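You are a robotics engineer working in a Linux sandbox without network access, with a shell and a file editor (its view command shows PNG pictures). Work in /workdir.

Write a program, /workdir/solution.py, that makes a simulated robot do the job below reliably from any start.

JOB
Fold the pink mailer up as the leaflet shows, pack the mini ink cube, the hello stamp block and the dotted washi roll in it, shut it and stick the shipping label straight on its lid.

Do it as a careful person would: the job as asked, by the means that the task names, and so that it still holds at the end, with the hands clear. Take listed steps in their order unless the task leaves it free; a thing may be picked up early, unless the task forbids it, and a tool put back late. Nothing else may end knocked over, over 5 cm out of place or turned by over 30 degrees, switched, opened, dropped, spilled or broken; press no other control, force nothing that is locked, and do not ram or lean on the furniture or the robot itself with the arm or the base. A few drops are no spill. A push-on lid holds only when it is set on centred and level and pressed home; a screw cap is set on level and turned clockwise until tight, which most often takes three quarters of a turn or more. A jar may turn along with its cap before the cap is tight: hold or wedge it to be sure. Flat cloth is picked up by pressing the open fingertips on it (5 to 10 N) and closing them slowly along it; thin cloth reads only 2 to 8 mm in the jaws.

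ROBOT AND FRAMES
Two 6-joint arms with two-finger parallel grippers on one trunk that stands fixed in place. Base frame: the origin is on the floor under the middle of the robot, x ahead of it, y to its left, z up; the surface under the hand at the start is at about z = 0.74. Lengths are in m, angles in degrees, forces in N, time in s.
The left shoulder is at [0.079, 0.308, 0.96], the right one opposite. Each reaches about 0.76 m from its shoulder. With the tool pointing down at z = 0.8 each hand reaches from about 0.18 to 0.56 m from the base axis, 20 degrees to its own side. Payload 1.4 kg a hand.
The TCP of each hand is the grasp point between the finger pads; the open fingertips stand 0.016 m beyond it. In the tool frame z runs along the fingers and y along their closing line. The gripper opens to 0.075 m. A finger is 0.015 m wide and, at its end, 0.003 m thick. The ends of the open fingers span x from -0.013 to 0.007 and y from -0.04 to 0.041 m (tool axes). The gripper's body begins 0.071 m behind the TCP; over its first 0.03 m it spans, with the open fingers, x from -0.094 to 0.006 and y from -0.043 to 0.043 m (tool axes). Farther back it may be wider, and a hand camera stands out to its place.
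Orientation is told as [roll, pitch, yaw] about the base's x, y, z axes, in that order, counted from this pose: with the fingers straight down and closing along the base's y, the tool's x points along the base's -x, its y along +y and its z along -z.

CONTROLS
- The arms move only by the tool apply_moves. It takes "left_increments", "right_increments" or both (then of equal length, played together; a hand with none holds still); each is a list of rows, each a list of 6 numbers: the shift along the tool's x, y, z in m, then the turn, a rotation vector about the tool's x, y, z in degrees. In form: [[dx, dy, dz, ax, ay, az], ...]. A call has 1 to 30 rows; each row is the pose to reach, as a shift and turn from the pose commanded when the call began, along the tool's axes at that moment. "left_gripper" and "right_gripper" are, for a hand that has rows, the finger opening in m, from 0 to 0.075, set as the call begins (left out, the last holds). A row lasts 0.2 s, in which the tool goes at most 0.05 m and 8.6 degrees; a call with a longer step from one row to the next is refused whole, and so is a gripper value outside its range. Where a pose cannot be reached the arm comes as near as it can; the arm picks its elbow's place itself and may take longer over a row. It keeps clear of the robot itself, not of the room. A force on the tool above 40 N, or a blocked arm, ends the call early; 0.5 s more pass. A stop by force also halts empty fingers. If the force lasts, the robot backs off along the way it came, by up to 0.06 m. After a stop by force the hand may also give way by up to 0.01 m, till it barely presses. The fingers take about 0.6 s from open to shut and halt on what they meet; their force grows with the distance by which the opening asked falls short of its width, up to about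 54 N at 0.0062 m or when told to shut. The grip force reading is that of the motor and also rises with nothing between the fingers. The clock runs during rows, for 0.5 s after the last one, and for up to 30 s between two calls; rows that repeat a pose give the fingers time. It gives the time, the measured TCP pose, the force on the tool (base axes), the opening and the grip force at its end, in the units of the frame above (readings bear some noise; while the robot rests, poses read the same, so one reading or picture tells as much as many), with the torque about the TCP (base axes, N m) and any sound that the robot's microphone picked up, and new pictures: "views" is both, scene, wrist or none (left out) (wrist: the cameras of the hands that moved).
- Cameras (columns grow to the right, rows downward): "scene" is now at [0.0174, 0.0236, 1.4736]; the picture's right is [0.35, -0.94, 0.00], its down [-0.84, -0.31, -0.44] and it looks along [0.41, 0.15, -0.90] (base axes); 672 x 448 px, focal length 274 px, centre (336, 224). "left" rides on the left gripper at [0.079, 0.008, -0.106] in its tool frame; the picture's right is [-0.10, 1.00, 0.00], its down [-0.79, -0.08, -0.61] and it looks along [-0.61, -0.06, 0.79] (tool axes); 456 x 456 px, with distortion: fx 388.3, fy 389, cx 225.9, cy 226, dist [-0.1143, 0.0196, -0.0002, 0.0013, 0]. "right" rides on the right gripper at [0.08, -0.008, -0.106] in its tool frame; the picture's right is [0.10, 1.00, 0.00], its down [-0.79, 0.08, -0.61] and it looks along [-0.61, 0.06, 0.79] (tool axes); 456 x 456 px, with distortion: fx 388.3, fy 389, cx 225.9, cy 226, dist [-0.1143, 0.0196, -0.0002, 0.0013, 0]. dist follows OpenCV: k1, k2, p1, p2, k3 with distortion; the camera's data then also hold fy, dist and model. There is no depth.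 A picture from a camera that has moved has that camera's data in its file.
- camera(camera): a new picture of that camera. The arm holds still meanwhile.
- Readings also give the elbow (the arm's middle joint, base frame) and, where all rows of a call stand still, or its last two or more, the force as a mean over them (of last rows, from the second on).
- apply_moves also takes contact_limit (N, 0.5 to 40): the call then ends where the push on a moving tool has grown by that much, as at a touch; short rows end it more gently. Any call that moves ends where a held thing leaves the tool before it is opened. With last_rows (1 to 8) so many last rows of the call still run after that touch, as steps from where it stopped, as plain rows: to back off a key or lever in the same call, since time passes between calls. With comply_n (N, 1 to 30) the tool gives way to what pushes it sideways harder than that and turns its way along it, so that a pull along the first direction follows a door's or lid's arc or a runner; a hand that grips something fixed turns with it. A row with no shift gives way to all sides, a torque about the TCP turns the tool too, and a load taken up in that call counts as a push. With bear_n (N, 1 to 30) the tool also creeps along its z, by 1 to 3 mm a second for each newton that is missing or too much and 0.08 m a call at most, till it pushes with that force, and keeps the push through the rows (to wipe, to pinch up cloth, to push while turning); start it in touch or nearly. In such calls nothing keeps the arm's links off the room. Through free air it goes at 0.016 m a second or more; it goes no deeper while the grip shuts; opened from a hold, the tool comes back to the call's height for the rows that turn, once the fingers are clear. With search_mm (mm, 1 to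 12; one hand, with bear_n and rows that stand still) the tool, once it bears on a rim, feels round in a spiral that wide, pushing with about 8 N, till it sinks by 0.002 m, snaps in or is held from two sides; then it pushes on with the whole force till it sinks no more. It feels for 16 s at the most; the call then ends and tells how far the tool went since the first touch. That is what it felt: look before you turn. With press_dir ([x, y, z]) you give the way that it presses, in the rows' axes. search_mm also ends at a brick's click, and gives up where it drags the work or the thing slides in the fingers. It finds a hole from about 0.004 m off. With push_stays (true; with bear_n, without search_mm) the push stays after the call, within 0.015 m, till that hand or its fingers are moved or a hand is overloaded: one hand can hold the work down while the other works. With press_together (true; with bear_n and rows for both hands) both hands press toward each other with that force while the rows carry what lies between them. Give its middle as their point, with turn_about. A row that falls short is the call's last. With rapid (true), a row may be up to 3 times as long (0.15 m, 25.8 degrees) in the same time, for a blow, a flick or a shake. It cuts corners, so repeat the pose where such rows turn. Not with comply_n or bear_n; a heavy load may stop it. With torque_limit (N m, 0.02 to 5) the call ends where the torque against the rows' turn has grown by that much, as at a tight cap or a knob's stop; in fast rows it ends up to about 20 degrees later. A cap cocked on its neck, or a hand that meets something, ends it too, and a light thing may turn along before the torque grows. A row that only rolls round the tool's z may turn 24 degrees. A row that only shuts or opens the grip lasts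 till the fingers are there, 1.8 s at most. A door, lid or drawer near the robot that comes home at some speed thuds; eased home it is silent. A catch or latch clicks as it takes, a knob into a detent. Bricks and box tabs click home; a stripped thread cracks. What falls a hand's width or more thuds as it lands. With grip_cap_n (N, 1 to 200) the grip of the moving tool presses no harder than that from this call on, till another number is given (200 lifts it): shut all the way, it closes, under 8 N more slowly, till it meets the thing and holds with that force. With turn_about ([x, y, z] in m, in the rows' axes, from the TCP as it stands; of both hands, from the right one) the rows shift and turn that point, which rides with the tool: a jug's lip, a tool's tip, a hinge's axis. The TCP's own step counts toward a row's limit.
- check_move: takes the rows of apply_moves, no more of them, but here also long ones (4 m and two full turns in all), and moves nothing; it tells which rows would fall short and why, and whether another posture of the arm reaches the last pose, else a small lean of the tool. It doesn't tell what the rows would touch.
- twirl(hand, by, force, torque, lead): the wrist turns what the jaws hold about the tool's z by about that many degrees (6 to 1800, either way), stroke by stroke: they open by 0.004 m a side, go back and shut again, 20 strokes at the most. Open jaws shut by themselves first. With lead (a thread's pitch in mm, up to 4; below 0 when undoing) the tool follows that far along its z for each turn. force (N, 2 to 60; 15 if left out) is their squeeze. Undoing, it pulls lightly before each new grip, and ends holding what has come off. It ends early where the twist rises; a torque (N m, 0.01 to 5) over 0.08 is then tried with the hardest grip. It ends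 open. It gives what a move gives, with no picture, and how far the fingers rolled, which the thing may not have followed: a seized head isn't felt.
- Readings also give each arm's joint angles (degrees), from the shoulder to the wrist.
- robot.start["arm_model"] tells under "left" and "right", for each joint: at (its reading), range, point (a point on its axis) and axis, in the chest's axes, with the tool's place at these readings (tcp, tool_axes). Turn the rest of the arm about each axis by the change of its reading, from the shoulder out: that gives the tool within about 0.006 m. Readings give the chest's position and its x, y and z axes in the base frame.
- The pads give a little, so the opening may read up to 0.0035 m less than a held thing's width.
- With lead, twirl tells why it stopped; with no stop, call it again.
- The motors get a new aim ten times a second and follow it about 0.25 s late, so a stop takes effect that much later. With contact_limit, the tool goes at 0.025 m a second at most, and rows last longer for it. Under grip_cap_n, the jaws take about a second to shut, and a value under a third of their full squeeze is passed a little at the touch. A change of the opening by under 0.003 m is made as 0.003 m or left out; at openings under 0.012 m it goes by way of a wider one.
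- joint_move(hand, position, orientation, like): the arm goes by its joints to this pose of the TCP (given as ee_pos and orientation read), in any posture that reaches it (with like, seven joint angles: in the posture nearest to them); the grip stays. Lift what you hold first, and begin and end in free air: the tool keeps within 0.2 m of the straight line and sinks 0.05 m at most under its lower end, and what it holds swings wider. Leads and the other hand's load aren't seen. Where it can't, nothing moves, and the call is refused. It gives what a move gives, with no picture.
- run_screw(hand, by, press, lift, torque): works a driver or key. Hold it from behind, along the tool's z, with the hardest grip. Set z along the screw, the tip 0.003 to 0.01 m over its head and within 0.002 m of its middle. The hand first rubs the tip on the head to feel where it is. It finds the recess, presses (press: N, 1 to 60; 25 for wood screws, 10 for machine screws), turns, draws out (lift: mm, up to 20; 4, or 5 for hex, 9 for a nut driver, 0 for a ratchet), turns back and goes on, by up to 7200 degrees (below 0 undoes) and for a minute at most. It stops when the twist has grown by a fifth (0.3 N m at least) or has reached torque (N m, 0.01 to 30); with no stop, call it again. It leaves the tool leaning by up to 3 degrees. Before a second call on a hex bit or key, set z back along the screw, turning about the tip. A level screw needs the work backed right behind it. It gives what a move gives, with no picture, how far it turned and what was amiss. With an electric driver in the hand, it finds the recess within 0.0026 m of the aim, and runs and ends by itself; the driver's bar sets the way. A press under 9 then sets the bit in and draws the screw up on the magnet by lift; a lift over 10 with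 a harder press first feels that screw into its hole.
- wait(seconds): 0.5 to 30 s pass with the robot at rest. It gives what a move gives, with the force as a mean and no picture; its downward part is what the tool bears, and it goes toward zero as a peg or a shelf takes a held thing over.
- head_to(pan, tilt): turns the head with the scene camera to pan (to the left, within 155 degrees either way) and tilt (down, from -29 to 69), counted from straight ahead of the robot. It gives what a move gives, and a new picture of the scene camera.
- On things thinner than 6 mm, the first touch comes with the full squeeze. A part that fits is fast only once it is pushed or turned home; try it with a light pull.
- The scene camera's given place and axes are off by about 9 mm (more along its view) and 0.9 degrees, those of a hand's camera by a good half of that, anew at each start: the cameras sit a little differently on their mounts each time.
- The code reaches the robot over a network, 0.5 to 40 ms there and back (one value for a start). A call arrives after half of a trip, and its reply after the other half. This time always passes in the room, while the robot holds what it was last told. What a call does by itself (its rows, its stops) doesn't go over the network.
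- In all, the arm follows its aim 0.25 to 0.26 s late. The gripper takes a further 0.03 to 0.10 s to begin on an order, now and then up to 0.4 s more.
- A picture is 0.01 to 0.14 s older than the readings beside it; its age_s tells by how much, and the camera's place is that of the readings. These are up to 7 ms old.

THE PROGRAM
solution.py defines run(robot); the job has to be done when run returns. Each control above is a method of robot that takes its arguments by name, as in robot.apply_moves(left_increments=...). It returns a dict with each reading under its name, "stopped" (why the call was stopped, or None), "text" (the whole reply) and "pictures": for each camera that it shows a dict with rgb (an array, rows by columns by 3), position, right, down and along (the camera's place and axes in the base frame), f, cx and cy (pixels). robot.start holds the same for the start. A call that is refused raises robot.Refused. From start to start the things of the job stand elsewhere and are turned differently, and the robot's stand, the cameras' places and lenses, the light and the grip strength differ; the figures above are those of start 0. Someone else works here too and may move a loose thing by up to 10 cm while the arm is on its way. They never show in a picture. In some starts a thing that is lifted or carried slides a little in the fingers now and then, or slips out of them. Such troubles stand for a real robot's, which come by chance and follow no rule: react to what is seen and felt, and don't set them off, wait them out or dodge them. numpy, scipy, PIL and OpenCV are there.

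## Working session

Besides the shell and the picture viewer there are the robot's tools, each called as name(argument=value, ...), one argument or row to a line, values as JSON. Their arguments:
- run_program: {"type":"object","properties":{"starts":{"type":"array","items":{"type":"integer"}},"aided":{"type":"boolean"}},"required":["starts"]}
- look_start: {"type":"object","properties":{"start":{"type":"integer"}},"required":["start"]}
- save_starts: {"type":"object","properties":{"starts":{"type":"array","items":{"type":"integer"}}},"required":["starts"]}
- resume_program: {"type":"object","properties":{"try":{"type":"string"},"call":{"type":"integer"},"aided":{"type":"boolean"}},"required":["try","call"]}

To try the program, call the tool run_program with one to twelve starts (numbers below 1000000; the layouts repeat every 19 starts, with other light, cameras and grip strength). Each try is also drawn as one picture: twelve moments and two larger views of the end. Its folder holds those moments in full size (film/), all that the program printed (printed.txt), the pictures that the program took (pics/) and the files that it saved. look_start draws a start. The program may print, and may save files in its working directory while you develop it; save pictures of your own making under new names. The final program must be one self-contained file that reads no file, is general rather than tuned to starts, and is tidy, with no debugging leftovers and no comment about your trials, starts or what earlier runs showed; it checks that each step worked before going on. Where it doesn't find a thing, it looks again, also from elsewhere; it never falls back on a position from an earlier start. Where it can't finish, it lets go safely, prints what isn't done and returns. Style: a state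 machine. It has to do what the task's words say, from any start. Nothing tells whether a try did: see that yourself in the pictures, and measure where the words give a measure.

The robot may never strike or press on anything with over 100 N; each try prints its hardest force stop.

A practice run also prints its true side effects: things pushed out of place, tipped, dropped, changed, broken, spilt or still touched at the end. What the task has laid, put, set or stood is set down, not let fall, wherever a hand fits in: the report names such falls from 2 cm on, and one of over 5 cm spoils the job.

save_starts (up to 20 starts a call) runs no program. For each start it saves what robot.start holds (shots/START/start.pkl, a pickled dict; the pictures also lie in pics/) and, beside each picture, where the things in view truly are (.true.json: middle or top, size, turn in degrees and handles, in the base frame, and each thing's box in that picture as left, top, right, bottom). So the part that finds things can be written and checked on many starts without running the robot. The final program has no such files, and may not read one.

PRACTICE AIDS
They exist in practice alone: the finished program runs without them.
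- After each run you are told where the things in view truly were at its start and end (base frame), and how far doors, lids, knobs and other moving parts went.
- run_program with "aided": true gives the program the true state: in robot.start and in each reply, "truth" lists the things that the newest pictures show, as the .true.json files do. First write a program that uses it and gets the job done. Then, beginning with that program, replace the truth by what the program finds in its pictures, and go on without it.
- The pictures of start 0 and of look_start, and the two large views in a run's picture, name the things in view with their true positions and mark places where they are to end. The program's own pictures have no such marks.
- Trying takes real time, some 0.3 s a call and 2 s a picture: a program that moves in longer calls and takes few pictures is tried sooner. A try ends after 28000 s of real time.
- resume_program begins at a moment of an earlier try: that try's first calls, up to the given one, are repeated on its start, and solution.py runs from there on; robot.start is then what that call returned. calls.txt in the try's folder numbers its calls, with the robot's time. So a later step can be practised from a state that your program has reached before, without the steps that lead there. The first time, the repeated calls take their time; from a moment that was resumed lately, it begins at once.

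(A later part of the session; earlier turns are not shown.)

```bash
cd /workdir && for s in 92.146 92.140 97.167; do echo $s; W=120 G="drag" dev/lg $s 50 190 | head -8; done; dev/py - <<'E'
from ed import *
sub('''    for _ in range(2):
        room.travel(hand, tracker.box @ hook(81, 25), 60)
        room.look([hand])
        if apart(body.goal(hand), tracker.box @ hook(81, 25))[0] < 8:
            break
    body.move(hand, tracker.box @ hook(81, 6), speed=40)
    body.settle(hand)
    body.move(hand, tracker.box @ hook(81, 2), push=-1.5 * EZ)
    inward = unit((tracker.box @ (hook(70) - hook(80)))[:3, 3])
    down = (np.clip(0.7 * (body.pose(hand)[2, 3] - body.goal(hand)[2, 3]), -1, 3) - 2.2) * EZ
    body.move(hand, tracker.box @ hook(64, 1), speed=10, push=0.7 * inward + down + 0.7 * EZ)
    body.move(hand, *(tracker.box @ shifted(hook(73), x * EX) for x in (6, -6, 0)), speed=20, push=down)
''','''    down = feel_into_slot(room, hand, hook)
''')
sub('''def drag(room, goal):''','''def feel_into_slot(room, hand, hook):
    """Slides a fingertip over the slot until it drops in, and returns the push that keeps it there.
    It goes towards the shoulder: the other way, friction wedges the soft arm into the card."""
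    body, tracker = room.body, room.tracker
    outward = unit((tracker.box @ (hook(80) - hook(70)))[:3, 3])
    way = np.sign(outward @ (SHOULDER[hand] - (tracker.box @ hook())[:3, 3]))
    first, last, middle = 76 + way * vec(-5, 12, 3)
    for _ in range(2):
        room.travel(hand, tracker.box @ hook(first, 25), 60)
        room.look([hand])
        if apart(body.goal(hand), tracker.box @ hook(first, 25))[0] < 8:
            break
    body.move(hand, tracker.box @ hook(first, 6), speed=40)
    body.settle(hand)
    body.move(hand, tracker.box @ hook(first, 2), push=-1.5 * EZ)
    down = (np.clip(0.7 * (body.pose(hand)[2, 3] - body.goal(hand)[2, 3]), -1, 3) - 2.2) * EZ
    body.move(hand, tracker.box @ hook(last, 1), speed=10, push=0.7 * way * outward + down + 0.7 * EZ)
    body.move(hand, *(tracker.box @ shifted(hook(middle), x * EX) for x in (6, -6, 0)), speed=20, push=down)
    return down


def drag(room, goal):''')
E
dev/py dev/build.py dev until=stand_ear from=100.169:53
```

```text
92.146
[58] travel l[-1 53 26] e[-0.5 1.5 -2.3] F[0 0 2] g60.2/0 W2/3 
[61] drag l[-1 52 8] e[-1.4 0.8 -1.4] F[0 0 1] g60.2/0 W2/3 
[65] drag l[-2 53 6] e[-1.7 1.7 0.8] F[-0 -1 -2] g60.2/0 W6/3 back:0 lt:0 li:0 lfe:0
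[66] drag l[-2 47 5] e[-1.7 13.2 0.8] F[-0 -3 -3] g60.2/1 W7/3 ro:0 :T279,40,5
[67] drag l[-1 47 6] e[-1.1 4 1.8] F[-0 -1 -4] g60.2/0 W4/3 
[68] drag l[1 35 2] e[-8.4 14.7 -2 ] F[1 -2 -2] g60.2/1 W5/3 lid:0 lt:0 li:0 :T282,31,5
[71] drag l[2 29 2] e[-10.1 16.4 -1.7] F[1 -2 -2] g60.2/1 W5/3 back:0 ro:0 :T285,15,3
[74] drag l[-1 43 2] e[-13.1 15.5 -1.8] F[1 -2 -2] g60.2/0 W4/3 :T284,13,1
92.140
[121] travel l[-2 53 26] e[-2.3 2.3 -2.7] F[1 0 2] g60.0/0 W5/3 
[124] drag l[-1 52 9] e[-0.7 0.6 -1.3] F[0 0 1] g60.0/0 W2/4 
[128] drag l[-1 51 7] e[-1.4 0.2 0.8] F[0 0 -2] g60.0/0 W4/3 back:0 lt:0 lfe:0
[129] drag l[-0 35 4] e[-0.1 0.4 -0.8] F[0 -0 -0] g60.0/0 W3/3 lid:0 ro:0 :T258,10,1
[130] drag l[3 41 4] e[3.4 -2.4 -0.7] F[-0 0 -1] g59.9/0 W3/3 back:0 :T258,14,0
[131] drag l[38 58 4] e[-6.7 2.2 -0.8] F[1 -0 -1] g60.0/0 W5/3 li:0 :T280,33,-7
[134] drag l[14 46 4] e[-12.7 2.4 -1.1] F[1 0 -1] g60.0/0 W5/2 lid:0 :T284,33,-7
[137] drag l[20 46 4] e[-12.4 2.8 -0.5] F[1 -0 -1] g60.0/0 W3/3 ro:0 :T290,32,-7
97.167
[104] travel l[0 -52 29] e[0.1 -0.7 0.8] F[-0 0 -0] g59.8/0 W7/3 
[107] drag l[2 -52 9] e[1.6 -0.9 0.1] F[-1 0 -0] g59.8/0 W2/3 
[111] drag l[0 -55 5] e[0.2 -4 0.2] F[0 1 -2] g59.8/0 W3/3 back:0 rt:0 rfe:0
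[112] drag l[-0 -48 5] e[-0.1 -14 0.4] F[-0 3 -3] g59.8/0 W6/4 ro:0 ri:0 :T424,-53,-149
[113] drag l[-0 -47 6] e[-0.5 -3.6 2.1] F[-0 1 -3] g59.8/0 W3/3 
[115] drag l[99 -68 8] e[14.3 -48.2 3.7] F[-2 6 -3] g59.0/0 W19/3 back:0 :T454,-102,-130 z1 t0
[118] drag l[53 -151 30] e[-0.5 0.4 -0.6] F[0 -0 0] g59.8/0 W2/4 
[124] travel l[-1 -51 30] e[-0.9 0.6 2.2] F[-0 0 -1] g59.8/0 W2/2 
```

resume_program(
  try="100_start169",
  call=53,
  aided=true,
)

```text
start 169: the program ran to its end; ended at 214 s after 86 calls; force stops 0; side effects: none; picture: runs/101_start169/film.png
truly, at the start (base frame, m): pink mailer middle [0.356, 0.047, 0.75], turned -38.0 degrees; mini ink cube middle [0.216, 0.363, 0.758], turned 49.0 degrees; pink mailer inside top [0.359, 0.05, 0.752], turned -38.0 degrees; hello stamp block middle [0.359, 0.422, 0.758], turned 49.0 degrees; dotted washi roll middle [0.475, 0.342, 0.757], turned 177.0 degrees; shipping label middle [0.385, -0.231, 0.824], turned -90.0 degrees; pink mailer left lid wing middle [0.38, 0.226, 0.75], turned to 0.0 degrees (shut 90.0, open 0.0); pink mailer front wall middle [0.308, -0.014, 0.75], turned to 0.0 degrees (shut 90.0, open 0.0); pink mailer left back ear middle [0.323, 0.171, 0.75], turned to 0.0 degrees (shut 90.0, open 0.0); pink mailer left front ear middle [0.229, 0.05, 0.75], turned to -0.0 degrees (shut 90.0, open 0.0); pink mailer right front ear middle [0.39, -0.076, 0.75], turned to -0.0 degrees (shut 90.0, open 0.0); pink mailer left inner wall middle [0.223, 0.151, 0.75], turned to -0.0 degrees (shut 90.0, open 0.0); pink mailer left wall top middle [0.246, 0.133, 0.75], turned to -0.0 degrees (shut 90.0, open 0.0); pink mailer left outer wall middle [0.27, 0.115, 0.75],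 turned to 0.0 degrees (shut 90.0, open 0.0); green project mat middle [0.367, 0.084, 0.744], turned -90.0 degrees; pink mailer lid middle [0.451, 0.169, 0.75], turned to -0.0 degrees (shut 90.0, open 0.0)
truly, at the end (base frame, m): pink mailer middle [0.36, 0.088, 0.75], turned -90.0 degrees; mini ink cube middle [0.216, 0.363, 0.758], turned 49.0 degrees; pink mailer inside top [0.364, 0.088, 0.752], turned -90.0 degrees; hello stamp block middle [0.359, 0.422, 0.758], turned 49.0 degrees; dotted washi roll middle [0.475, 0.342, 0.757], turned 177.0 degrees; shipping label middle [0.385, -0.231, 0.824], turned -90.0 degrees; label feeder middle [0.43, -0.231, 0.786], turned -90.0 degrees; pink mailer left inner wall middle [0.361, 0.256, 0.75], turned to 0.0 degrees (shut 90.0, open 0.0); pink mailer left wall top middle [0.36, 0.227, 0.75], turned to 0.0 degrees (shut 90.0, open 0.0); pink mailer left front ear middle [0.284, 0.19, 0.751], turned to 0.0 degrees (shut 90.0, open 0.0); pink mailer left outer wall middle [0.36, 0.198, 0.75], turned to -0.0 degrees (shut 90.0, open 0.0); pink mailer left back ear middle [0.434, 0.189, 0.762], turned to 0.1 degrees (shut 90.0, open 0.0); pink mailer right inner wall middle [0.359, -0.081, 0.75], turned to 0.0 degrees (shut 90.0, open 0.0); pink mailer right wall top middle [0.359, -0.052, 0.75], turned to 0.0 degrees (shut 90.0, open 0.0); pink mailer left lid wing middle [0.503, 0.178, 0.799], turned to 0.0 degrees (shut 90.0, open 0.0); pink mailer right front ear middle [0.283, -0.014, 0.751], turned to 0.0 degrees (shut 90.0, open 0.0)
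truly, parts that move: pink mailer left lid wing turns from 90 (shut) to 0 (open) degrees: 0 at the start, 0 to 0 on the way, 0 at the end; pink mailer front wall turns from 90 (shut) to 0 (open) degrees: 0 at the start, 0 to 0.1 on the way, 0 at the end; pink mailer left back ear turns from 90 (shut) to 0 (open) degrees: 0 at the start, 0 to 0.1 on the way, 0.1 at the end; pink mailer left front ear turns from 90 (shut) to 0 (open) degrees: -0 at the start, -0 to -0 on the way, 0 at the end; pink mailer right front ear turns from 90 (shut) to 0 (open) degrees: -0 at the start, -0 to -0 on the way, 0 at the end; pink mailer left inner wall turns from 90 (shut) to 0 (open) degrees: -0 at the start, -0 to -0 on the way, 0 at the end; pink mailer left wall top turns from 90 (shut) to 0 (open) degrees: -0 at the start, -0 to -0 on the way, 0 at the end; pink mailer left outer wall turns from 90 (shut) to 0 (open) degrees: 0 at the start, 0 to 0.1 on the way, -0 at the end
```

```bash
cd /workdir && W=130 G="drag|look|==|!!" dev/lg 101 0 999 | head -60
```

```text
== 53 square_up left f0 t=0
[58] look ls box [350.2  44.1  51.8] T356,47,52 agr 0.91 14/270 
[59] feel_into_slot l[-1 43 8] e[-1.4 2.1 -0.7] F[0 -0 0] g60.0/0 W2/3 
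[63] feel_into_slot l[1 45 4] e[1 4.3 -1.5] F[-0 -0 -1] g60.0/0 W3/3 lfe:0
[64] feel_into_slot l[1 56 4] e[0.6 -2.6 -0.1] F[-0 1 -2] g60.0/0 W4/3 lid:0 lt:0 :T346,52,50
[65] feel_into_slot l[1 55 2] e[1.3 6 -1.9] F[-1 -1 -3] g60.0/0 W4/3 
[66] drag l[36 96 4] e[-14.1 25.5 -0.4] F[2 -2 -3] g60.0/0 W7/3 back:0 lt:0 li:0 :T313,89,12
[68] look ls box [306.3  86.4  11.2] T313,89,12 agr 0.89 5/274 back=-5~2(0)
[69] drag l[26 35 3] e[-22.8 13.6 -0.5] F[3 -1 -3] g60.0/0 W7/3 :T332,83,-1
[71] look ls box [325.3  80.6  -1. ] T332,83,-1 agr 0.95 4/279 back=-1(-0)
[72] drag l[-1 47 30] e[0.2 -0.1 -0.9] F[-0 0 0] g60.0/0 W3/1 :T331,85,-1 z1 t0
[75] look s box [323.9  81.9  -1.1] T331,85,-1 z1 t0 agr 0.97 345 
== 75 raise_lid left f0 t=127.2
[79] look rs box [323.8  82.   -1.3] T331,85,-1 z1 t0 agr 0.94 114/253 
[88] look ls box [323.7  81.7  -1.2] T331,85,-1 agr 0.97 27/219 
[98] look lrs box [324.8  81.5  -2. ] T331,84,-1 agr 0.63 1/36/225 back=9~2(16) lo=-1
[102] look ls box [324.6  81.5  -1.8] T331,84,-1 agr 0.91 0/241 back=14~2(16) lid=1(0) lo=-1
[109] look lrs box [325.3  81.4  -2. ] T332,84,-2 agr 0.70 0/57/239 front=-1(0) back=23~2(31) lid=1 flap=0~2(1) lo=-2 lt=-1 li=-1 
== 109 square_up left f0 t=173.3
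[118] look ls box [325.3  81.   -2.2] T332,84,-2 agr 0.89 7/264 front=-1(0) back=25~3(31) lid=1(1) lo=-1(0) lt=-1(0) li=-1(0)
[119] feel_into_slot l[-2 42 9] e[-2 0.7 -0.3] F[0 0 0] g60.0/0 W2/2 
[123] feel_into_slot l[-1 42 5] e[-1 1.3 0 ] F[0 -0 -2] g60.0/0 W3/2 
[124] feel_into_slot l[1 54 5] e[0.8 -4.2 0.8] F[-0 1 -2] g60.0/0 W4/1 back:30 :T331,92,-4
[125] feel_into_slot l[0 52 2] e[0.5 2.6 -1.7] F[-0 -1 -1] g60.0/0 W7/1 :T331,92,-3
[126] drag l[10 52 2] e[-16.5 5 -1.5] F[2 -1 -2] g60.0/0 W7/2 back:29 lid:0 :T334,91,-4
[128] look ls box [328.   88.1  -4.8] T334,91,-4 agr 0.92 4/268 front=-1(0) back=25~3(29) lid=1(0) lo=-1(0) lt=-1(0) li=-1(0)
[129] drag l[25 43 2] e[-18.2 6.1 -1.7] F[2 -1 -2] g60.0/0 W6/2 back:28 :T352,88,-3
[131] look ls box [346.   84.3  -3.6] T352,88,-3 agr 0.91 3/254 front=-1(0) back=25~4(28) lid=1~2(0) lo=-1(0) lt=-1~2(0) li=-1~2(0
[132] drag l[14 44 2] e[-17.2 6.8 -2 ] F[2 -1 -2] g60.0/1 W9/2 :T360,86,0
[134] look ls box [353.5  82.2  -0.9] T360,86,0 agr 0.90 3/254 front=-1(0) back=25~5(28) lid=1~2(0) lo=-1(0) lt=-1~2(0) li=-1~2(0)
[135] drag l[8 47 30] e[0.5 1.3 -1.3] F[-0 -0 1] g60.0/0 W2/1 :T360,88,0
[138] look s box [353.3  83.9  -0.7] T360,88,0 agr 0.93 293 front=-1(2) back=28~3(28) lid=1~2 lo=-1(-0) lt=-1~2(0) li=-1~2(0) rfe=
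== 138 END stand_ear t=214.0
```

```bash
cd /workdir && dev/py dev/build.py lib && S=1 dev/lg 100.162; W=150 G="find|look|==|!!" dev/lg 100.162 0 112 | cut -c1-200
```

```text
162: 0 survey l;12 calibrate l;!the left camera's pictures do not agree;34 calibrate left f1;86 make_room l;109 make_room l;!there is no way to put the stamp block aside;110 make_room left f1;!there is no way to put the stamp block aside;113 make_room left f2;!there is no way to put the stamp block aside;116 make_room left f3;!there is no way to put the stamp block aside;119 give_up l;!! Not done: folding the mailer up, packing it, shutting it, sticking the label on;127 END None;

== 0 survey left f0 t=0
[6] look s box [ 267.2 -225.9  -40.7] T254,-219,-42 agr 0.94 231 
[6] find white s NOT FOUND (array([  38., -501.,   75.]), -135.0, 0)
[7] find white s NOT FOUND (array([  38., -501.,   75.]), -135.0, 0)
[10] find white s NOT FOUND (array([  38., -501.,   75.]), -135.0, 0)
[12] find white r [  22.6 -508.8  -42.1] (array([  38., -501.,   75.]), -135.0, 0)
[12] find purple s [ 547.9 -207.1  -52.1] (array([ 536., -205.,    8.]), -79.0, 0)
[12] find teal s [374.9  48.7 -54. ] (array([367.,  56.,   9.]), -145.0, 0)
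[12] find tan s [ 513.9  -23.7 -109.1] (array([507., -19.,   9.]), 69.0, 0)
== 12 calibrate left f0 t=15.4
[34] look llllllllll box [ 262.  -216.1  -41. ] T254,-219,-42 agr 0.70 95/109/84/50/101/87/59/80/58/74 
!! calibrate: the left camera's pictures do not agree
== 34 calibrate left f1 t=57.1
[61] look llllllllll box [ 261.9 -215.8  -41. ] T254,-219,-42 agr 0.75 119/103/84/49/84/127/102/80/73/66 
[83] look rrrrrrrrrr box [ 255.5 -216.6  -41.4] T254,-219,-42 agr 0.80 79/7/61/79/111/90/81/56/52/109 
[85] look s box [ 255.8 -216.9  -41.3] T254,-219,-42 agr 0.94 232 
[86] find white s NOT FOUND (array([  38., -501.,   75.]), -135.0, 0)
[86] find purple s [ 536.4 -200.5  -46.1] (array([ 536., -205.,    8.]), -79.0, 0)
[86] find teal s [367.3  57.1 -54.9] (array([367.,  56.,   9.]), -145.0, 0)
[86] find tan s [ 505.5  -17.1 -109.5] (array([507., -19.,   9.]), 69.0, 0)
== 86 make_room left f0 t=149.6
[87] find purple s [ 536.4 -200.5  -46.1] (array([ 536., -205.,    8.]), -79.0, 0)
[89] find purple r [ 537.1 -201.5  -46.9] (array([ 536., -205.,    8.]), -79.0, 0)
[109] find purple r [ 293.5 -454.9  -45.6] (array([ 292., -457.,    8.]), -63.0, 0)
== 109 make_room left f0 t=180.3
[110] find tan s [ 505.5  -17.1 -109.5] (array([507., -19.,   9.]), 69.0, 0)
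!! make_room: there is no way to put the stamp block aside
== 110 make_room left f1 t=180.3
```

```bash
cd /workdir && grep -hE "look (l{6,}|r{6,})" runs/0[6-9]*/log.txt runs/10*/log.txt | sed -E 's/.*agr ([0-9.]+).*/\1/' | sort -n | tr '\n' ' '; dev/py - <<'E'
import sys; sys.path.insert(0,'dev')
from at import *
import builtins; P=builtins.print
np.set_printoptions(precision=0,suppress=True)
job=job_at('100.162',109); room=job.room
box=work_place(room,{}); P('\nbox',plan_of(box),'mat',plan_of(room.mat),'label',plan_of(room.label.pose))
for item in room.items[1:]:
    P(item.name,plan_of(item.pose),'in way',in_the_way(item,item.pose[:3,3],box))
    others = [thing for thing in room.items if thing is not item]
    card = card_points(room.tracker.panels())
    spots = [spot for spot in place(room.mat, lattice(range(-170, 171, 20), range(-372, 373, 12), [0]))
             if not (in_the_way(item, spot + 8 * unit(box[:3, 3] - spot), box))
             and norm(card - spot).min() > item.radius + 15
             and all(norm(spot - thing.pose[:3, 3]) > item.radius + thing.radius + 22 for thing in others)]
    spots.sort(key=lambda spot: norm(spot - item.pose[:3, 3]) + 2 * max(0, 400 - spot[0]))
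    points = {hand: room.obstacles(hand, item) for hand in HANDS}
    picks = {hand: list(grasps(room, hand, item, item.pose, LEANS, points[hand])) for hand in HANDS}
    P(len(spots),picks)
    for spot in spots[:120:3]:
        hand=hand_beside(box,spot)
        P(spot[:2],hand[0],[ (yaw,packing_grasp(room,hand,item,lying(*spot[:2],yaw),box,points[hand]) is not None,[l for s,l in grasps(room, hand, item, lying(*spot[:2],yaw), LEANS, points[hand])]) for yaw in (0,45)] if picks[hand] else '', end='; ')
    P()
E
```

```text
0.70 0.72 0.73 0.74 0.74 0.75 0.75 0.75 0.76 0.76 0.76 0.76 0.76 0.76 0.76 0.76 0.77 0.77 0.77 0.77 0.77 0.77 0.77 0.78 0.78 0.78 0.78 0.78 0.78 0.78 0.78 0.78 0.78 0.78 0.78 0.78 0.79 0.79 0.79 0.79 0.79 0.79 0.79 0.79 0.79 0.79 0.80 0.80 0.80 0.80 0.80 0.80 0.80 0.80 0.80 0.80 0.80 0.80 0.81 0.81 0.81 0.82 0.83 0.83 0.83 0.83 0.83 0.84 0.84 0.85 0.86 0.86 0.89 0.90 0.90 
box [346. -88.  -9.] mat [ 245. -266.  -45.] label [  23. -509.  -42.]
ink cube [367.  57. -55.] in way True
333 {'left': [(90, 10), (0, 10), (270, 10), (90, -12), (0, -12), (270, -12), (90, 35), (0, 35), (90, -28), (270, -28)], 'right': [(90, 10), (0, 10), (180, 10), (0, -12), (180, -12), (90, 35), (0, 35), (180, 35), (0, -28)]}
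[ 223. -415.] r [(0, False, [10, -12, -12, 35, -28]), (45, False, [10, -12, -28])]; [ 231. -491.] r [(0, False, [10, 10, 35]), (45, True, [10, 10, -12, 35])]; [ 237. -514.] r [(0, False, [10, 10, 35]), (45, True, [10, 10, -12, 35, -28])]; [ 223. -500.] r [(0, False, [10, 10, 35]), (45, False, [10, 10, -12, 35])]; [ 228. -522.] r [(0, False, [10, 10, 35]), (45, True, [10, 10, -12, 35, -28])]; [ 214. -508.] r [(0, False, [10, 10, -12, 35]), (45, False, [10, -12, 35])]; [ 194. -471.] r [(0, False, [10, -12]), (45, False, [])]; [  91. -179.] r [(0, False, []), (45, False, [])]; [ 211. -539.] r [(0, False, [10, 10, 35]), (45, True, [10, 10, -12, 35])]; [ 166. -443.] r [(0, False, [-12]), (45, False, [])]; [ 172. -466.] r [(0, False, [-12]), (45, False, [])]; [ 152. -429.] r [(0, False, []), (45, False, [])]; [  74. -196.] r [(0, False, []), (45, False, [])]; [ 194. -556.] r [(0, False, [10]), (45, False, [10, -12, -28])]; [ 174. -519.] r [(0, False, [10, -12]), (45, False, [10, -12, 35])]; [  66. -205.] r [(0, False, []), (45, False, [])]; [ 185. -565.] r [(0, False, []), (45, False, [10, -12, -28])]; [ 166. -528.] r [(0, False, [-12]), (45, False, [-12, -28])]; [  57. -213.] r [(0, False, []), (45, False, [])]; [ 177. -573.] r [(0, False, [10]), (45, False, [10, -28])]; [ 127. -454.] r [(0, False, []), (45, False, [])]; [ 163. -559.] r [(0, False, []), (45, False, [10, -12])]; [ 138. -499.] r [(0, False, []), (45, False, [])]; [  65. -290.] r [(0, False, []), (45, False, [])]; [ 143. -522.] r [(0, False, []), (45, False, [])]; [ 124. -485.] r [(0, False, []), (45, False, [])]; [ 129. -508.] r [(0, False, []), (45, False, [])]; [  99. -426.] r [(0, False, []), (45, False, [])]; [ 160. -590.] r [(0, False, []), (45, False, [10])]; [ 110. -471.] r [(0, False, []), (45, False, [])];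 [ 115. -494.] r [(0, False, []), (45, False, [])]; [ 121. -516.] r [(0, False, []), (45, False, [])]; [  37. -261.] r [(0, False, []), (45, False, [])]; [ 151. -598.] r [(0, False, []), (45, False, [10])]; [ 126. -539.] r [(0, False, []), (45, False, [])]; [  65. -374.] r [(0, False, []), (45, False, [])]; [ 107. -502.] r [(0, False, []), (45, False, [])]; [ 112. -525.] r [(0, False, []), (45, False, [])]; [  29. -270.] r [(0, False, []), (45, False, [])]; [  40. -315.] r [(0, False, []), (45, False, [])]; 
stamp block [ 506.  -17. -110.] in way True
329 {'left': [(0, 35), (180, -28)], 'right': [(180, 35)]}
[ 223. -415.] r [(0, False, []), (45, False, [10, -12, -28])]; [ 237. -514.] r [(0, False, [10]), (45, False, [10, 10, -12, 35, -28])]; [ 217. -477.] r [(0, False, [10, -12]), (45, False, [10, 10, -12, 35])]; [ 197. -440.] r [(0, False, [10, -12]), (45, False, [-12, -28])]; [ 214. -508.] r [(0, False, [10]), (45, False, [10, -12, 35])]; [ 189. -449.] r [(0, False, [10, -12]), (45, False, [-28])]; [ 206. -517.] r [(0, False, [10]), (45, False, [10, -12, 35])]; [ 180. -457.] r [(0, False, [-12]), (45, False, [-28])]; [ 197. -525.] r [(0, False, [10]), (45, False, [10, -12, 35])]; [ 172. -466.] r [(0, False, [-12]), (45, False, [])]; [ 188. -533.] r [(0, False, [10]), (45, False, [10, -12, 35])]; [ 163. -474.] r [(0, False, [-12]), (45, False, [])]; [ 180. -542.] r [(0, False, [10]), (45, False, [-12, -28])]; [ 149. -460.] r [(0, False, []), (45, False, [])]; [ 166. -528.] r [(0, False, [-12]), (45, False, [-12, -28])]; [ 177. -573.] r [(0, False, [10]), (45, False, [-28])]; [ 141. -468.] r [(0, False, []), (45, False, [])]; [ 157. -536.] r [(0, False, [-12]), (45, False, [])]; [ 168. -581.] r [(0, False, [10]), (45, False, [-28])]; [ 132. -477.] r [(0, False, []), (45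, False, [])]; [ 149. -545.] r [(0, False, [-12]), (45, False, [])]; [ 160. -590.] r [(0, False, []), (45, False, [])]; [ 118. -462.] r [(0, False, []), (45, False, [])]; [ 135. -530.] r [(0, False, []), (45, False, [])]; [ 146. -576.] r [(0, False, []), (45, False, [])]; [  93. -403.] r [(0, False, []), (45, False, [])]; [ 110. -471.] r [(0, False, []), (45, False, [])]; [ 121. -516.] r [(0, False, []), (45, False, [])]; [  54. -244.] r [(0, False, []), (45, False, [])]; [  49. -222.] r [(0, False, []), (45, False, [])]; [  84. -411.] r [(0, False, []), (45, False, [])]; [ 101. -479.] r [(0, False, []), (45, False, [])]; [ 112. -525.] r [(0, False, []), (45, False, [])]; [  46. -253.] r [(0, False, []), (45, False, [])]; [  40. -230.] r [(0, False, []), (45, False, [])]; [  76. -420.] r [(0, False, []), (45, False, [])]; [  87. -465.] r [(0, False, []), (45, False, [])]; [  54. -329.] r [(0, False, []), (45, False, [])]; [ 104. -533.] r [(0, False, []), (45, False, [])]; [  37. -261.] r [(0, False, []), (45, False, [])]; 
```

View /workdir/runs/100_start162/film.png

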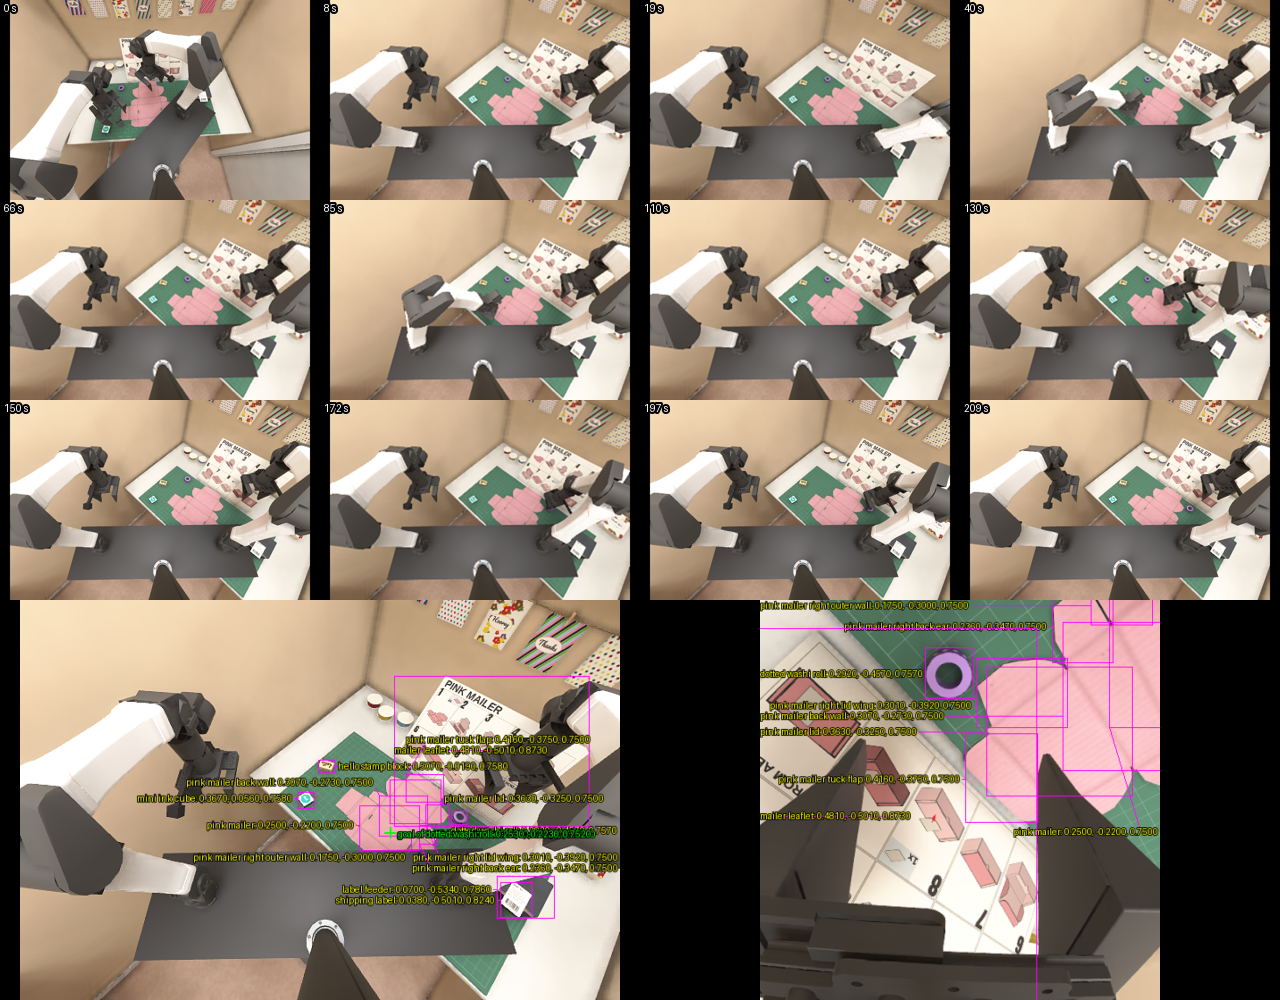

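```bash
cd /workdir && sed -n 60,109p src/35_things.py; dev/py - <<'E'
import sys; sys.path.insert(0,'dev')
from at import *
import builtins; P=builtins.print
np.set_printoptions(precision=0,suppress=True)
job=job_at('100.162',109); room=job.room; item=room.items[2]; hand='right'; pts=room.obstacles(hand,item)
for side in (0,180):
  for lean in (10,-12,22,35,-28,45):
    g=shifted(item.pose@item.grasp(side,lean),4*EZ); q,r=room.body.joints_for(hand,g); P(side,lean,q,round(r),round(room.room_at(hand,[q],52,pts)),end=' | ')
P()
for spot in ((237,-514),(217,-477),(214,-508)):
  for yaw in (0,45,90,-45):
    pose=lying(*spot,yaw)
    for side,lean in grasps(room,hand,item,pose,[35],pts):
        stops=[shifted(s,25*EZ) for s in (item.pose@item.grasp(180,35),pose@item.grasp(side,lean))]
        ps=in_steps({hand:stops},40,20)[hand]
        P(spot,yaw,side,round(apart(*stops)[1]),[(round(room.body.joints_for(hand,p)[1]),round(room.room_at(hand,[room.body.joints_for(hand,p)[0]],34,pts))) for p in ps])
E
```

```text
                                           for grow, drop in ((1, 0), (1, 10), (-10, 0))]))

    def spot(self, view, hidden, mat, level):
        """Roughly where on the mat the picture shows a patch of the thing's colour and size, or None."""
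        xs, ys = (np.arange(-half - 10, half + 10, 2.0) for half in MAT)
        points = place(mat, lattice(xs, ys, [level + self.height])).reshape(len(xs), len(ys), 3)
        tinted = view.read(view.tinted(self.tint) * (1 - hidden), points)
        near, wide = (cv2.GaussianBlur(tinted, (0, 0), self.half[1] / k, borderType=cv2.BORDER_CONSTANT) for k in (3, 1))
        ground, shown = (cv2.blur(view.read(image * (1.0 - hidden), points), (60, 60))
                         for image in (sum(map(view.tinted, self.ground)), 1.0))
        share = (near - wide) * np.clip(ground / (0.3 * shown + 0.01), 0, 1) ** 2
        moved = 0 if self.pose is None else norm(points[..., :2] - self.pose[:2, 3])
        best = (share / (1 + moved / 200)).argmax()
        return points.reshape(-1, 3)[best] if share.flat[best] > (0.25 if self.tint == "white" else 0.1) else None

    def find(self, view, hidden, mat, level=0.0):
        """Fits the outline of the thing's top to a picture. Tells whether it is there."""
        spot = self.spot(view, hidden, mat, level)
        if spot is None:
            return False
        red, green, _ = cv2.split(np.sqrt(view.colours(0.8)))
        pixel, shown = norm(spot - view.pose[:3, 3]) / view.focal[0], 1.0 - hidden

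        def contrast(plans, width):
            inner, outer = (spread_out(self.outline(sign * width, spot[2]), plans) for sign in (-1, 1))
            steps = [view.read(image, inner) - view.read(image, outer) for image in (red, green)]
            return np.tanh(np.hypot(*steps) / 5) * view.read(shown, inner) * view.read(shown, outer)

        plan, reach, twist = vec(*spot[:2], plan_of(mat)[2]), self.radius * 0.6, self.symmetry / 2
        for shift, angle in ((2.0, 5.0), (0.6, 1.5), (0.2, 0.4)):
            plan = best_plan(lambda plans: contrast(plans, max(shift, pixel)).sum(axis=1), plan, reach, shift, twist, angle)
            reach, twist = shift, angle
        found = (contrast(plan[None], 1.5 * max(1.0, pixel)) > 0.2).mean() > 0.6
        if found:
            self.pose = lying(*plan, level)
        return found


class Item(Thing):
    """A thing to pack, with its place in the mailer and the hand's lean that gets it there past the lid."""

    def __init__(self, name, tint, size, symmetry, berth, lean):
        super().__init__(name, tint, size, symmetry)
        self.berth, self.lean = frame((*berth, CARD)), lean

    def grasp(self, side, lean):
        """The hand's pose in the item's frame, across its width."""
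        return lying(0, 0, side) @ stance((3, 0, 3 + 6 * abs(sin(lean))), 180, (lean, 180))


0 10 [ 30.  75.  32.  79.  96. 115.] 3 9 | 0 -12 [ 25.  54.  78.  38.  81. 115.] 3 8 | 0 22 [ 34.  84.  14. 100. 103. 143.] -33 6 | 0 35 [ 37.  86.  14. 110. 108. 148.] -79 4 | 0 -28 [ 21.  49.  95.  15.  69. 115.] 3 6 | 0 45 [ 39.  89.  14. 118. 112. 153.] -114 2 | 180 10 [ 34.  74.  33.  64.  84. -39.] 7 10 | 180 -12 [ 38.  72.  38.  60.  96. -35.] 11 6 | 180 22 [ 31.  58.  64.  39.  76. -40.] 49 10 | 180 35 [ 28.  50.  84.  18.  67. -40.] 65 10 | 180 -28 [ 40.  72.  40.  59. 103. -30.] 13 4 | 180 45 [ 25.  47.  95.   1.  60. -38.] 58 10 | 
(237, -514) 45 180 154 [(59, 30), (48, 30), (31, 30), (14, 25), (3, 21), (3, 20), (-32, 20), (-44, 20), (-56, 20), (-56, 20), (-44, 21), (-31, 8), (3, 6), (3, 25), (22, 30)]
(237, -514) 90 180 160 [(69, 30), (65, 30), (55, 30), (46, 30), (39, 21), (33, 20), (28, 20), (23, 20), (20, 20), (18, 20), (17, 20), (17, 19), (18, 9), (20, 10), (24, 30)]
(217, -477) 45 180 154 [(59, 30), (47, 30), (29, 30), (11, 22), (3, 21), (-21, 20), (-35, 20), (-48, 20), (-60, 20), (-51, 20), (-38, 20), (-23, 15), (3, 17), (17, 30)]
(217, -477) 90 180 160 [(70, 30), (63, 30), (53, 28), (44, 24), (36, 20), (30, 20), (24, 20), (20, 20), (17, 13), (15, 12), (13, 17), (13, 18), (14, 19), (16, 19)]
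(214, -508) 45 180 154 [(59, 30), (48, 30), (31, 30), (14, 23), (3, 20), (3, 21), (-31, 20), (-44, 20), (-56, 20), (-56, 20), (-44, 21), (-31, 10), (3, 9), (3, 30), (25, 30)]
(214, -508) 90 180 160 [(69, 30), (64, 30), (54, 30), (45, 26), (37, 20), (31, 20), (25, 20), (21, 20), (17, 17), (15, 13), (13, 12), (13, 14), (13, 14), (16, 21), (19, 19)]
```

```bash
cd /workdir && dev/py - <<'E'
from ed import *
sub("for packable, spot, yaw in itertools.product((True, False), spots[:120:3], (0, -45, 45, 90)[:1 + item.symmetry // 60]):",
    "yaws = (0, -45, 45, 90)[:1 + item.symmetry // 60]\n    for (packable, twist), spot, yaw in itertools.product(((True, 120), (False, 175)), spots[:120:3], yaws):")
sub("apart(*stops)[1] < 120 and","apart(*stops)[1] < twist and")
sub('tracker.agreement() > 0.7, f"the {hand} camera','tracker.agreement() > 0.63, f"the {hand} camera')
E
dev/py dev/build.py dev from=100.162:109
```

```text
(no output)
```

resume_program(
  try="100_start162",
  call=109,
  aided=true,
)

```text
start 162: the program ran to its end; ended at 794 s after 436 calls; force stops 0; side effects: none; picture: runs/102_start162/film.png
truly, at the start (base frame, m): pink mailer middle [0.254, -0.219, 0.75], turned -132.0 degrees; mini ink cube middle [0.367, 0.056, 0.758], turned -145.0 degrees; pink mailer inside top [0.257, -0.221, 0.752], turned -132.0 degrees; hello stamp block middle [0.507, -0.019, 0.758], turned 69.0 degrees; dotted washi roll middle [0.536, -0.205, 0.757], turned -79.0 degrees; shipping label middle [0.038, -0.501, 0.824], turned -135.0 degrees; pink mailer right back ear middle [0.243, -0.346, 0.75], turned to 0.0 degrees (shut 90.0, open 0.0); pink mailer left front ear middle [0.265, -0.091, 0.75], turned to -0.0 degrees (shut 90.0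, open 0.0); green project mat middle [0.251, -0.269, 0.744], turned -135.0 degrees; pink mailer back wall middle [0.313, -0.271, 0.75], turned to -0.0 degrees (shut 90.0, open 0.0); pink mailer right outer wall middle [0.181, -0.301, 0.75], turned to 0.0 degrees (shut 90.0, open 0.0); pink mailer right lid wing middle [0.309, -0.39, 0.75], turned to 0.0 degrees (shut 90.0, open 0.0); pink mailer left wall top middle [0.347, -0.114, 0.75], turned to -0.0 degrees (shut 90.0, open 0.0); pink mailer left inner wall middle [0.366, -0.093, 0.75], turned to -0.0 degrees (shut 90.0, open 0.0); pink mailer lid middle [0.37, -0.321, 0.75], turned to -0.0 degrees (shut 90.0, open 0.0); pink mailer left outer wall middle [0.327, -0.136, 0.75], turned to 0.0 degrees (shut 90.0, open 0.0)
truly, at the end (base frame, m): pink mailer middle [0.357, -0.09, 0.75], turned -97.0 degrees; mini ink cube middle [0.234, -0.51, 0.758], turned -135.0 degrees; pink mailer inside top [0.361, -0.091, 0.752], turned -97.0 degrees; hello stamp block middle [0.218, -0.418, 0.758], turned -90.0 degrees; dotted washi roll middle [0.384, -0.088, 0.76], turned -115.0 degrees; shipping label middle [0.038, -0.501, 0.824], turned -135.0 degrees; mailer leaflet middle [0.482, -0.501, 0.873], turned -135.0 degrees; label feeder middle [0.07, -0.534, 0.786], turned -135.0 degrees; green project mat middle [0.251, -0.269, 0.744], turned -135.0 degrees; pink mailer right lid wing middle [0.397, -0.187, 0.854], turned to 1.3 degrees (shut 90.0, open 0.0); pink mailer left lid wing middle [0.419, -0.006, 0.854], turned to 0.0 degrees (shut 90.0, open 0.0); pink mailer right wall top middle [0.347, -0.17, 0.804], turned to 80.2 degrees (shut 90.0, open 0.0); pink mailer left wall top middle [0.366, -0.011, 0.804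], turned to 79.8 degrees (shut 90.0, open 0.0); pink mailer left front ear middle [0.337, -0.007, 0.776], turned to 89.4 degrees (shut 90.0, open 0.0); pink mailer left outer wall middle [0.367, -0.007, 0.777], turned to 89.5 degrees (shut 90.0, open 0.0); pink mailer right inner wall middle [0.348, -0.166, 0.779], turned to 98.9 degrees (shut 90.0, open 0.0)
truly, parts that move: pink mailer right back ear turns from 90 (shut) to 0 (open) degrees: 0 at the start, -25 to 154.5 on the way, 89.4 at the end; pink mailer left front ear turns from 90 (shut) to 0 (open) degrees: -0 at the start, -0 to 155.8 on the way, 89.4 at the end; pink mailer back wall turns from 90 (shut) to 0 (open) degrees: -0 at the start, -0 to 147 on the way, 89.4 at the end; pink mailer right outer wall turns from 90 (shut) to 0 (open) degrees: 0 at the start, 0 to 90.5 on the way, 89.5 at the end; pink mailer right lid wing turns from 90 (shut) to 0 (open) degrees: 0 at the start, 0 to 1.4 on the way, 1.3 at the end; pink mailer left wall top turns from 90 (shut) to 0 (open) degrees: -0 at the start, -0.2 to 98.7 on the way, 79.8 at the end; pink mailer left inner wall turns from 90 (shut) to 0 (open) degrees: -0 at the start, -0 to 109.9 on the way, 99.3 at the end; pink mailer lid turns from 90 (shut) to 0 (open) degrees: -0 at the start, -1.2 to 11.3 on the way, 1.1 at the end
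pack: the ink cube is not where it was
pack: the ink cube is not where it was
pack: the ink cube is not where it was
pack: the ink cube is not where it was
Not done: packing it, shutting it, sticking the label on
```

```bash
cd /workdir && S=1 dev/lg 102
```

```text
162: 109 make_room l;134 make_room l;156 make_room l;156 square_up r;183 raise_lid r;215 square_up r;215 stand_ear r;236 lift_front r;253 stand_back r;282 first_back_ear r;306 stand_front r;329 side_wall r;377 change_sides r;382 other_ears l;424 side_wall l;466 pack l;502 pack l;!the ink cube is not where it was;509 pack left f1;!the ink cube is not where it was;518 pack left f2;!the ink cube is not where it was;527 pack left f3;!the ink cube is not where it was;536 give_up l;!! Not done: packing it, shutting it, sticking the label on;544 END None;
```

```bash
cd /workdir && W=150 dev/lg 102 466 520 | grep -E "find|==|!!|pick"; W=150 G="find" dev/lg 102 109 160; grep -n "camera" runs/102_start162/calls.txt | tail -30 | cut -c1-60 | tr '\n' ';'; ls runs/102_start162/pics | tail -44 | grep png | tr '\n' ' '
```

```text
== 466 pack left f0 t=668.6
[476] find purple s [ 293.9 -455.   -45.6] (array([ 292., -457.,    8.]), -63.0, 0)
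[476] find teal s [ 237.1 -507.5  -48.3] (array([ 234., -510.,    9.]), -135.0, 0)
[476] find tan s [ 219.4 -416.5  -89.9] (array([ 218., -418.,    9.]), -90.0, 0)
[478] find purple r [ 292.3 -457.5  -58.2] (array([ 292., -457.,    8.]), -63.0, 0)
[479] pick r[-25 -369 27] e[-2.7 1.4 -2.1] F[0 -0 1] g59.0/0 W3/3 
[480] pick r[-25 -369 5] e[-2 1.8 -2 ] F[-0 -0 1] g59.0/0 W3/4 
[484] pick r[-26 -367 8] e[-3.6 3.3 0.3] F[1 -0 -1] g39.7/9 W2/2 purple:289,-453,9,-65
== 502 pack left f0 t=717.9
[507] find purple s [375.5 -84.2 -62.1] (array([384., -88.,  11.]), -115.0, 0)
[507] find purple s [374.1 -84.  -46.7] (array([384., -88.,  11.]), -115.0, 0)
[507] find teal s [ 237.5 -507.7  -46.4] (array([ 234., -510.,    9.]), -135.0, 0)
[507] find tan s [ 219.6 -416.7  -89.9] (array([ 218., -418.,    9.]), -90.0, 0)
[509] find teal r NOT FOUND (array([ 234., -510.,    9.]), -135.0, 0)
!! pack: the ink cube is not where it was
== 509 pack left f1 t=734.3
[516] find purple s [375.7 -83.8 -56. ] (array([384., -88.,  11.]), -115.0, 0)
[516] find purple s [374.5 -83.4 -49. ] (array([384., -88.,  11.]), -115.0, 0)
[516] find teal s [ 237.5 -507.7  -46.8] (array([ 234., -510.,    9.]), -135.0, 0)
[516] find tan s [ 219.4 -416.5  -89.9] (array([ 218., -418.,    9.]), -90.0, 0)
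[518] find teal r NOT FOUND (array([ 234., -510.,    9.]), -135.0, 0)
!! pack: the ink cube is not where it was
== 518 pack left f2 t=750.6
[110] find tan s [ 505.5  -17.1 -109.5] (array([507., -19.,   9.]), 69.0, 0)
[113] find tan r [ 505.9  -18.9 -111.1] (array([507., -19.,   9.]), 69.0, 0)
[134] find tan r [ 220.4 -413.9  -89.9] (array([ 218., -418.,    9.]), -90.0, 0)
[135] find teal s [367.3  57.1 -54.5] (array([367.,  56.,   9.]), -145.0, 0)
[138] find teal r [366.9  57.3 -55.3] (array([367.,  56.,   9.]), -145.0, 0)
[156] find teal r [ 236.6 -507.5  -44.9] (array([ 234., -509.,    9.]), -135.0, 0)
397:397 569.7 s camera;406:406 594.1 s camera;407:407 594.1 s camera;408:408 594.1 s camera;412:412 600.8 s camera;413:413 600.8 s camera;422:422 621.3 s camera;423:423 621.3 s camera;424:424 621.3 s camera;426:426 625.8 s camera;427:427 625.9 s camera;439:439 640.7 s camera;440:440 640.7 s camera;441:441 640.7 s camera;464:464 668.6 s camera;465:465 668.7 s camera;466:466 668.7 s camera;476:476 686.0 s camera;478:478 690.5 s camera;489:489 703.8 s camera;490:490 703.8 s camera;507:507 727.6 s camera;509:509 734.3 s camera;516:516 743.9 s camera;518:518 750.7 s camera;525:525 760.2 s camera;527:527 766.9 s camera;534:534 776.4 s camera;536:536 783.2 s camera;545:545 794.2 s camera;459_scene.png 461_left.png 462_scene.png 474_left.png 475_right.png 476_scene.png 499_left.png 500_right.png 501_scene.png 511_scene.png 513_right.png 524_right.png 525_scene.png 542_scene.png 544_right.png 551_scene.png 553_right.png 560_scene.png 562_right.png 569_scene.png 571_right.png 580_scene.png 
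```

```bash
cd /workdir && dev/py dev/mont.py 2 1 runs/102_start162/pics/544_right.png runs/102_start162/pics/542_scene.png; sed -n 1,60p src/35_things.py; grep -n "def tinted" -A22 src/30_vision.py; grep -n "^TINTS" -A12 src/30_vision.py
```

```text
(456, 1344, 3)
# ---------------------------------------------------------------------------------------------
# The other things, and finding them

MAT = vec(210, 400)  # half its depth and width


def spread_out(points, plans):
    """The points of a thing for each (x, y, yaw) of it."""
    flat = np.outer(np.exp(1j * np.radians(plans[:, 2])), points[:, 0] + 1j * points[:, 1])
    heights = np.broadcast_to(points[:, 2], flat.shape)
    return np.stack([flat.real + plans[:, :1], flat.imag + plans[:, 1:2], heights], axis=-1)


def best_plan(score, guess, reach, shift, twist, angle):
    """The best (x, y, yaw) within reach and twist of a guess, in steps of shift and angle."""
    shifts = np.arange(-np.ceil(reach / shift), np.ceil(reach / shift) + 1) * shift
    plans = guess + lattice(shifts, shifts, np.arange(-np.ceil(twist / angle), np.ceil(twist / angle) + 1) * angle)
    return plans[np.concatenate([score(part) for part in np.array_split(plans, len(plans) // 1000 + 1)]).argmax()]


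def border(half, grow, height, count=12):
    """Points round a rectangle, each moved outward by grow."""
    run = np.linspace(-0.85, 0.85, count)
    return np.vstack([lattice(run * half[0], vec(1, -1) * (half[1] + grow), [height]),
                      lattice(vec(1, -1) * (half[0] + grow), run * half[1], [height])])


def find_mat(view, image):
    """The mat's pose, x away from the robot, from the evidence of green in a picture."""
    ground = lattice(range(0, 800, 10), range(-700, 700, 10), [0])
    green = ground[view.read(image, ground) > 0.5]
    require(len(green) > 400, "the mat is not in sight")
    guess, reach, twist = vec(*np.median(green, axis=0)), 200, 80
    for shift, angle in ((25, 5), (6, 1), (1.5, 0.3)):
        inner, outer = (np.vstack([border(MAT, sign * k * shift, 0, 20) for k in (1, 2)]) for sign in (-1, 1))
        guess = best_plan(lambda plans: np.minimum(view.read(image, spread_out(inner, plans)),
                                                   -view.read(image, spread_out(outer, plans))).sum(axis=1),
                          guess, reach, shift, twist, angle)
        reach, twist = shift, angle
    return lying(*guess)


class Thing:
    """A thing with a flat top of one colour. Its pose lies under its middle, x along its length."""

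    def __init__(self, name, tint, size, symmetry, ground=("green", "pink")):
        self.name, self.tint, self.symmetry, self.ground = name, tint, symmetry, ground
        self.half, self.height = vec(*size[:2]) / 2, size[2]
        self.radius = self.half[0] if symmetry < 90 else norm(self.half)
        self.pose = None

    def outline(self, grow, height):
        if self.symmetry >= 90:
            return border(self.half, grow, height)
        angles = np.arange(0, 360, 7.5)
        return np.c_[(self.radius + grow) * cos(angles), (self.radius + grow) * sin(angles), np.full(48, height)]

    def points(self):
        return place(self.pose, np.vstack([self.outline(grow, self.height - drop)[::2]
                                           for grow, drop in ((1, 0), (1, 10), (-10, 0))]))
128:    def tinted(self, name):
129-        """1 where the picture shows the named colour, else 0."""
130-        hue, richness, value = cv2.split(cv2.cvtColor(self.colours(0.7), cv2.COLOR_RGB2HSV))
131-        if name in TINTS:
132-            middle, spread, least = TINTS[name]
133-            return np.float32((np.abs(wrap(hue - middle)) < spread) & (richness > least) & (value > 35))
134-        mat = self.tinted("green") > 0
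135-        level = np.median(value[mat]) if mat.any() else 110
136-        return np.float32((richness < 0.12) & (value > 1.3 * level) if name == "white" else (value < level) & ~mat)
137-
138-    def read(self, image, points):
139-        """An image's values at world points; 0 outside the picture."""
140-        pixels = self.project(points)
141-        return sample(image, pixels) * self.inside(pixels)
142-
143-    def mask_of(self, lumps, grow):
144-        mask = np.zeros(self.rgb.shape[:2], np.uint8)
145-        for lump in lumps:
146-            ahead = (lump - self.pose[:3, 3]) @ self.pose[:3, 2] > 15
147-            if ahead.sum() >= 3:
148-                cv2.fillConvexPoly(mask, cv2.convexHull(self.project(lump[ahead]).round().astype(np.int32)), 1)
149-        return cv2.dilate(mask, np.ones((2 * grow + 1, 2 * grow + 1), np.uint8))
150-
86:TINTS = {  # hue, how far it may be off, least saturation
87-    "green": (146, 26, 0.18), "pink": (352, 20, 0.12), "teal": (179, 13, 0.42), "tan": (42, 17, 0.16),
88-    "purple": (274, 26, 0.18),
89-}
90-
91-
92-class View:
93-    """One picture, its lens, and the robot's state when it was taken."""
94-
95-    def __init__(self, name, picture, joints, swings, gaps):
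96-        self.name, self.rgb = name, np.asarray(picture["rgb"])
97-        self.joints, self.swings, self.gaps = joints, swings, gaps
98-        self.focal = vec(picture["f"], picture.get("fy", picture["f"]))
```

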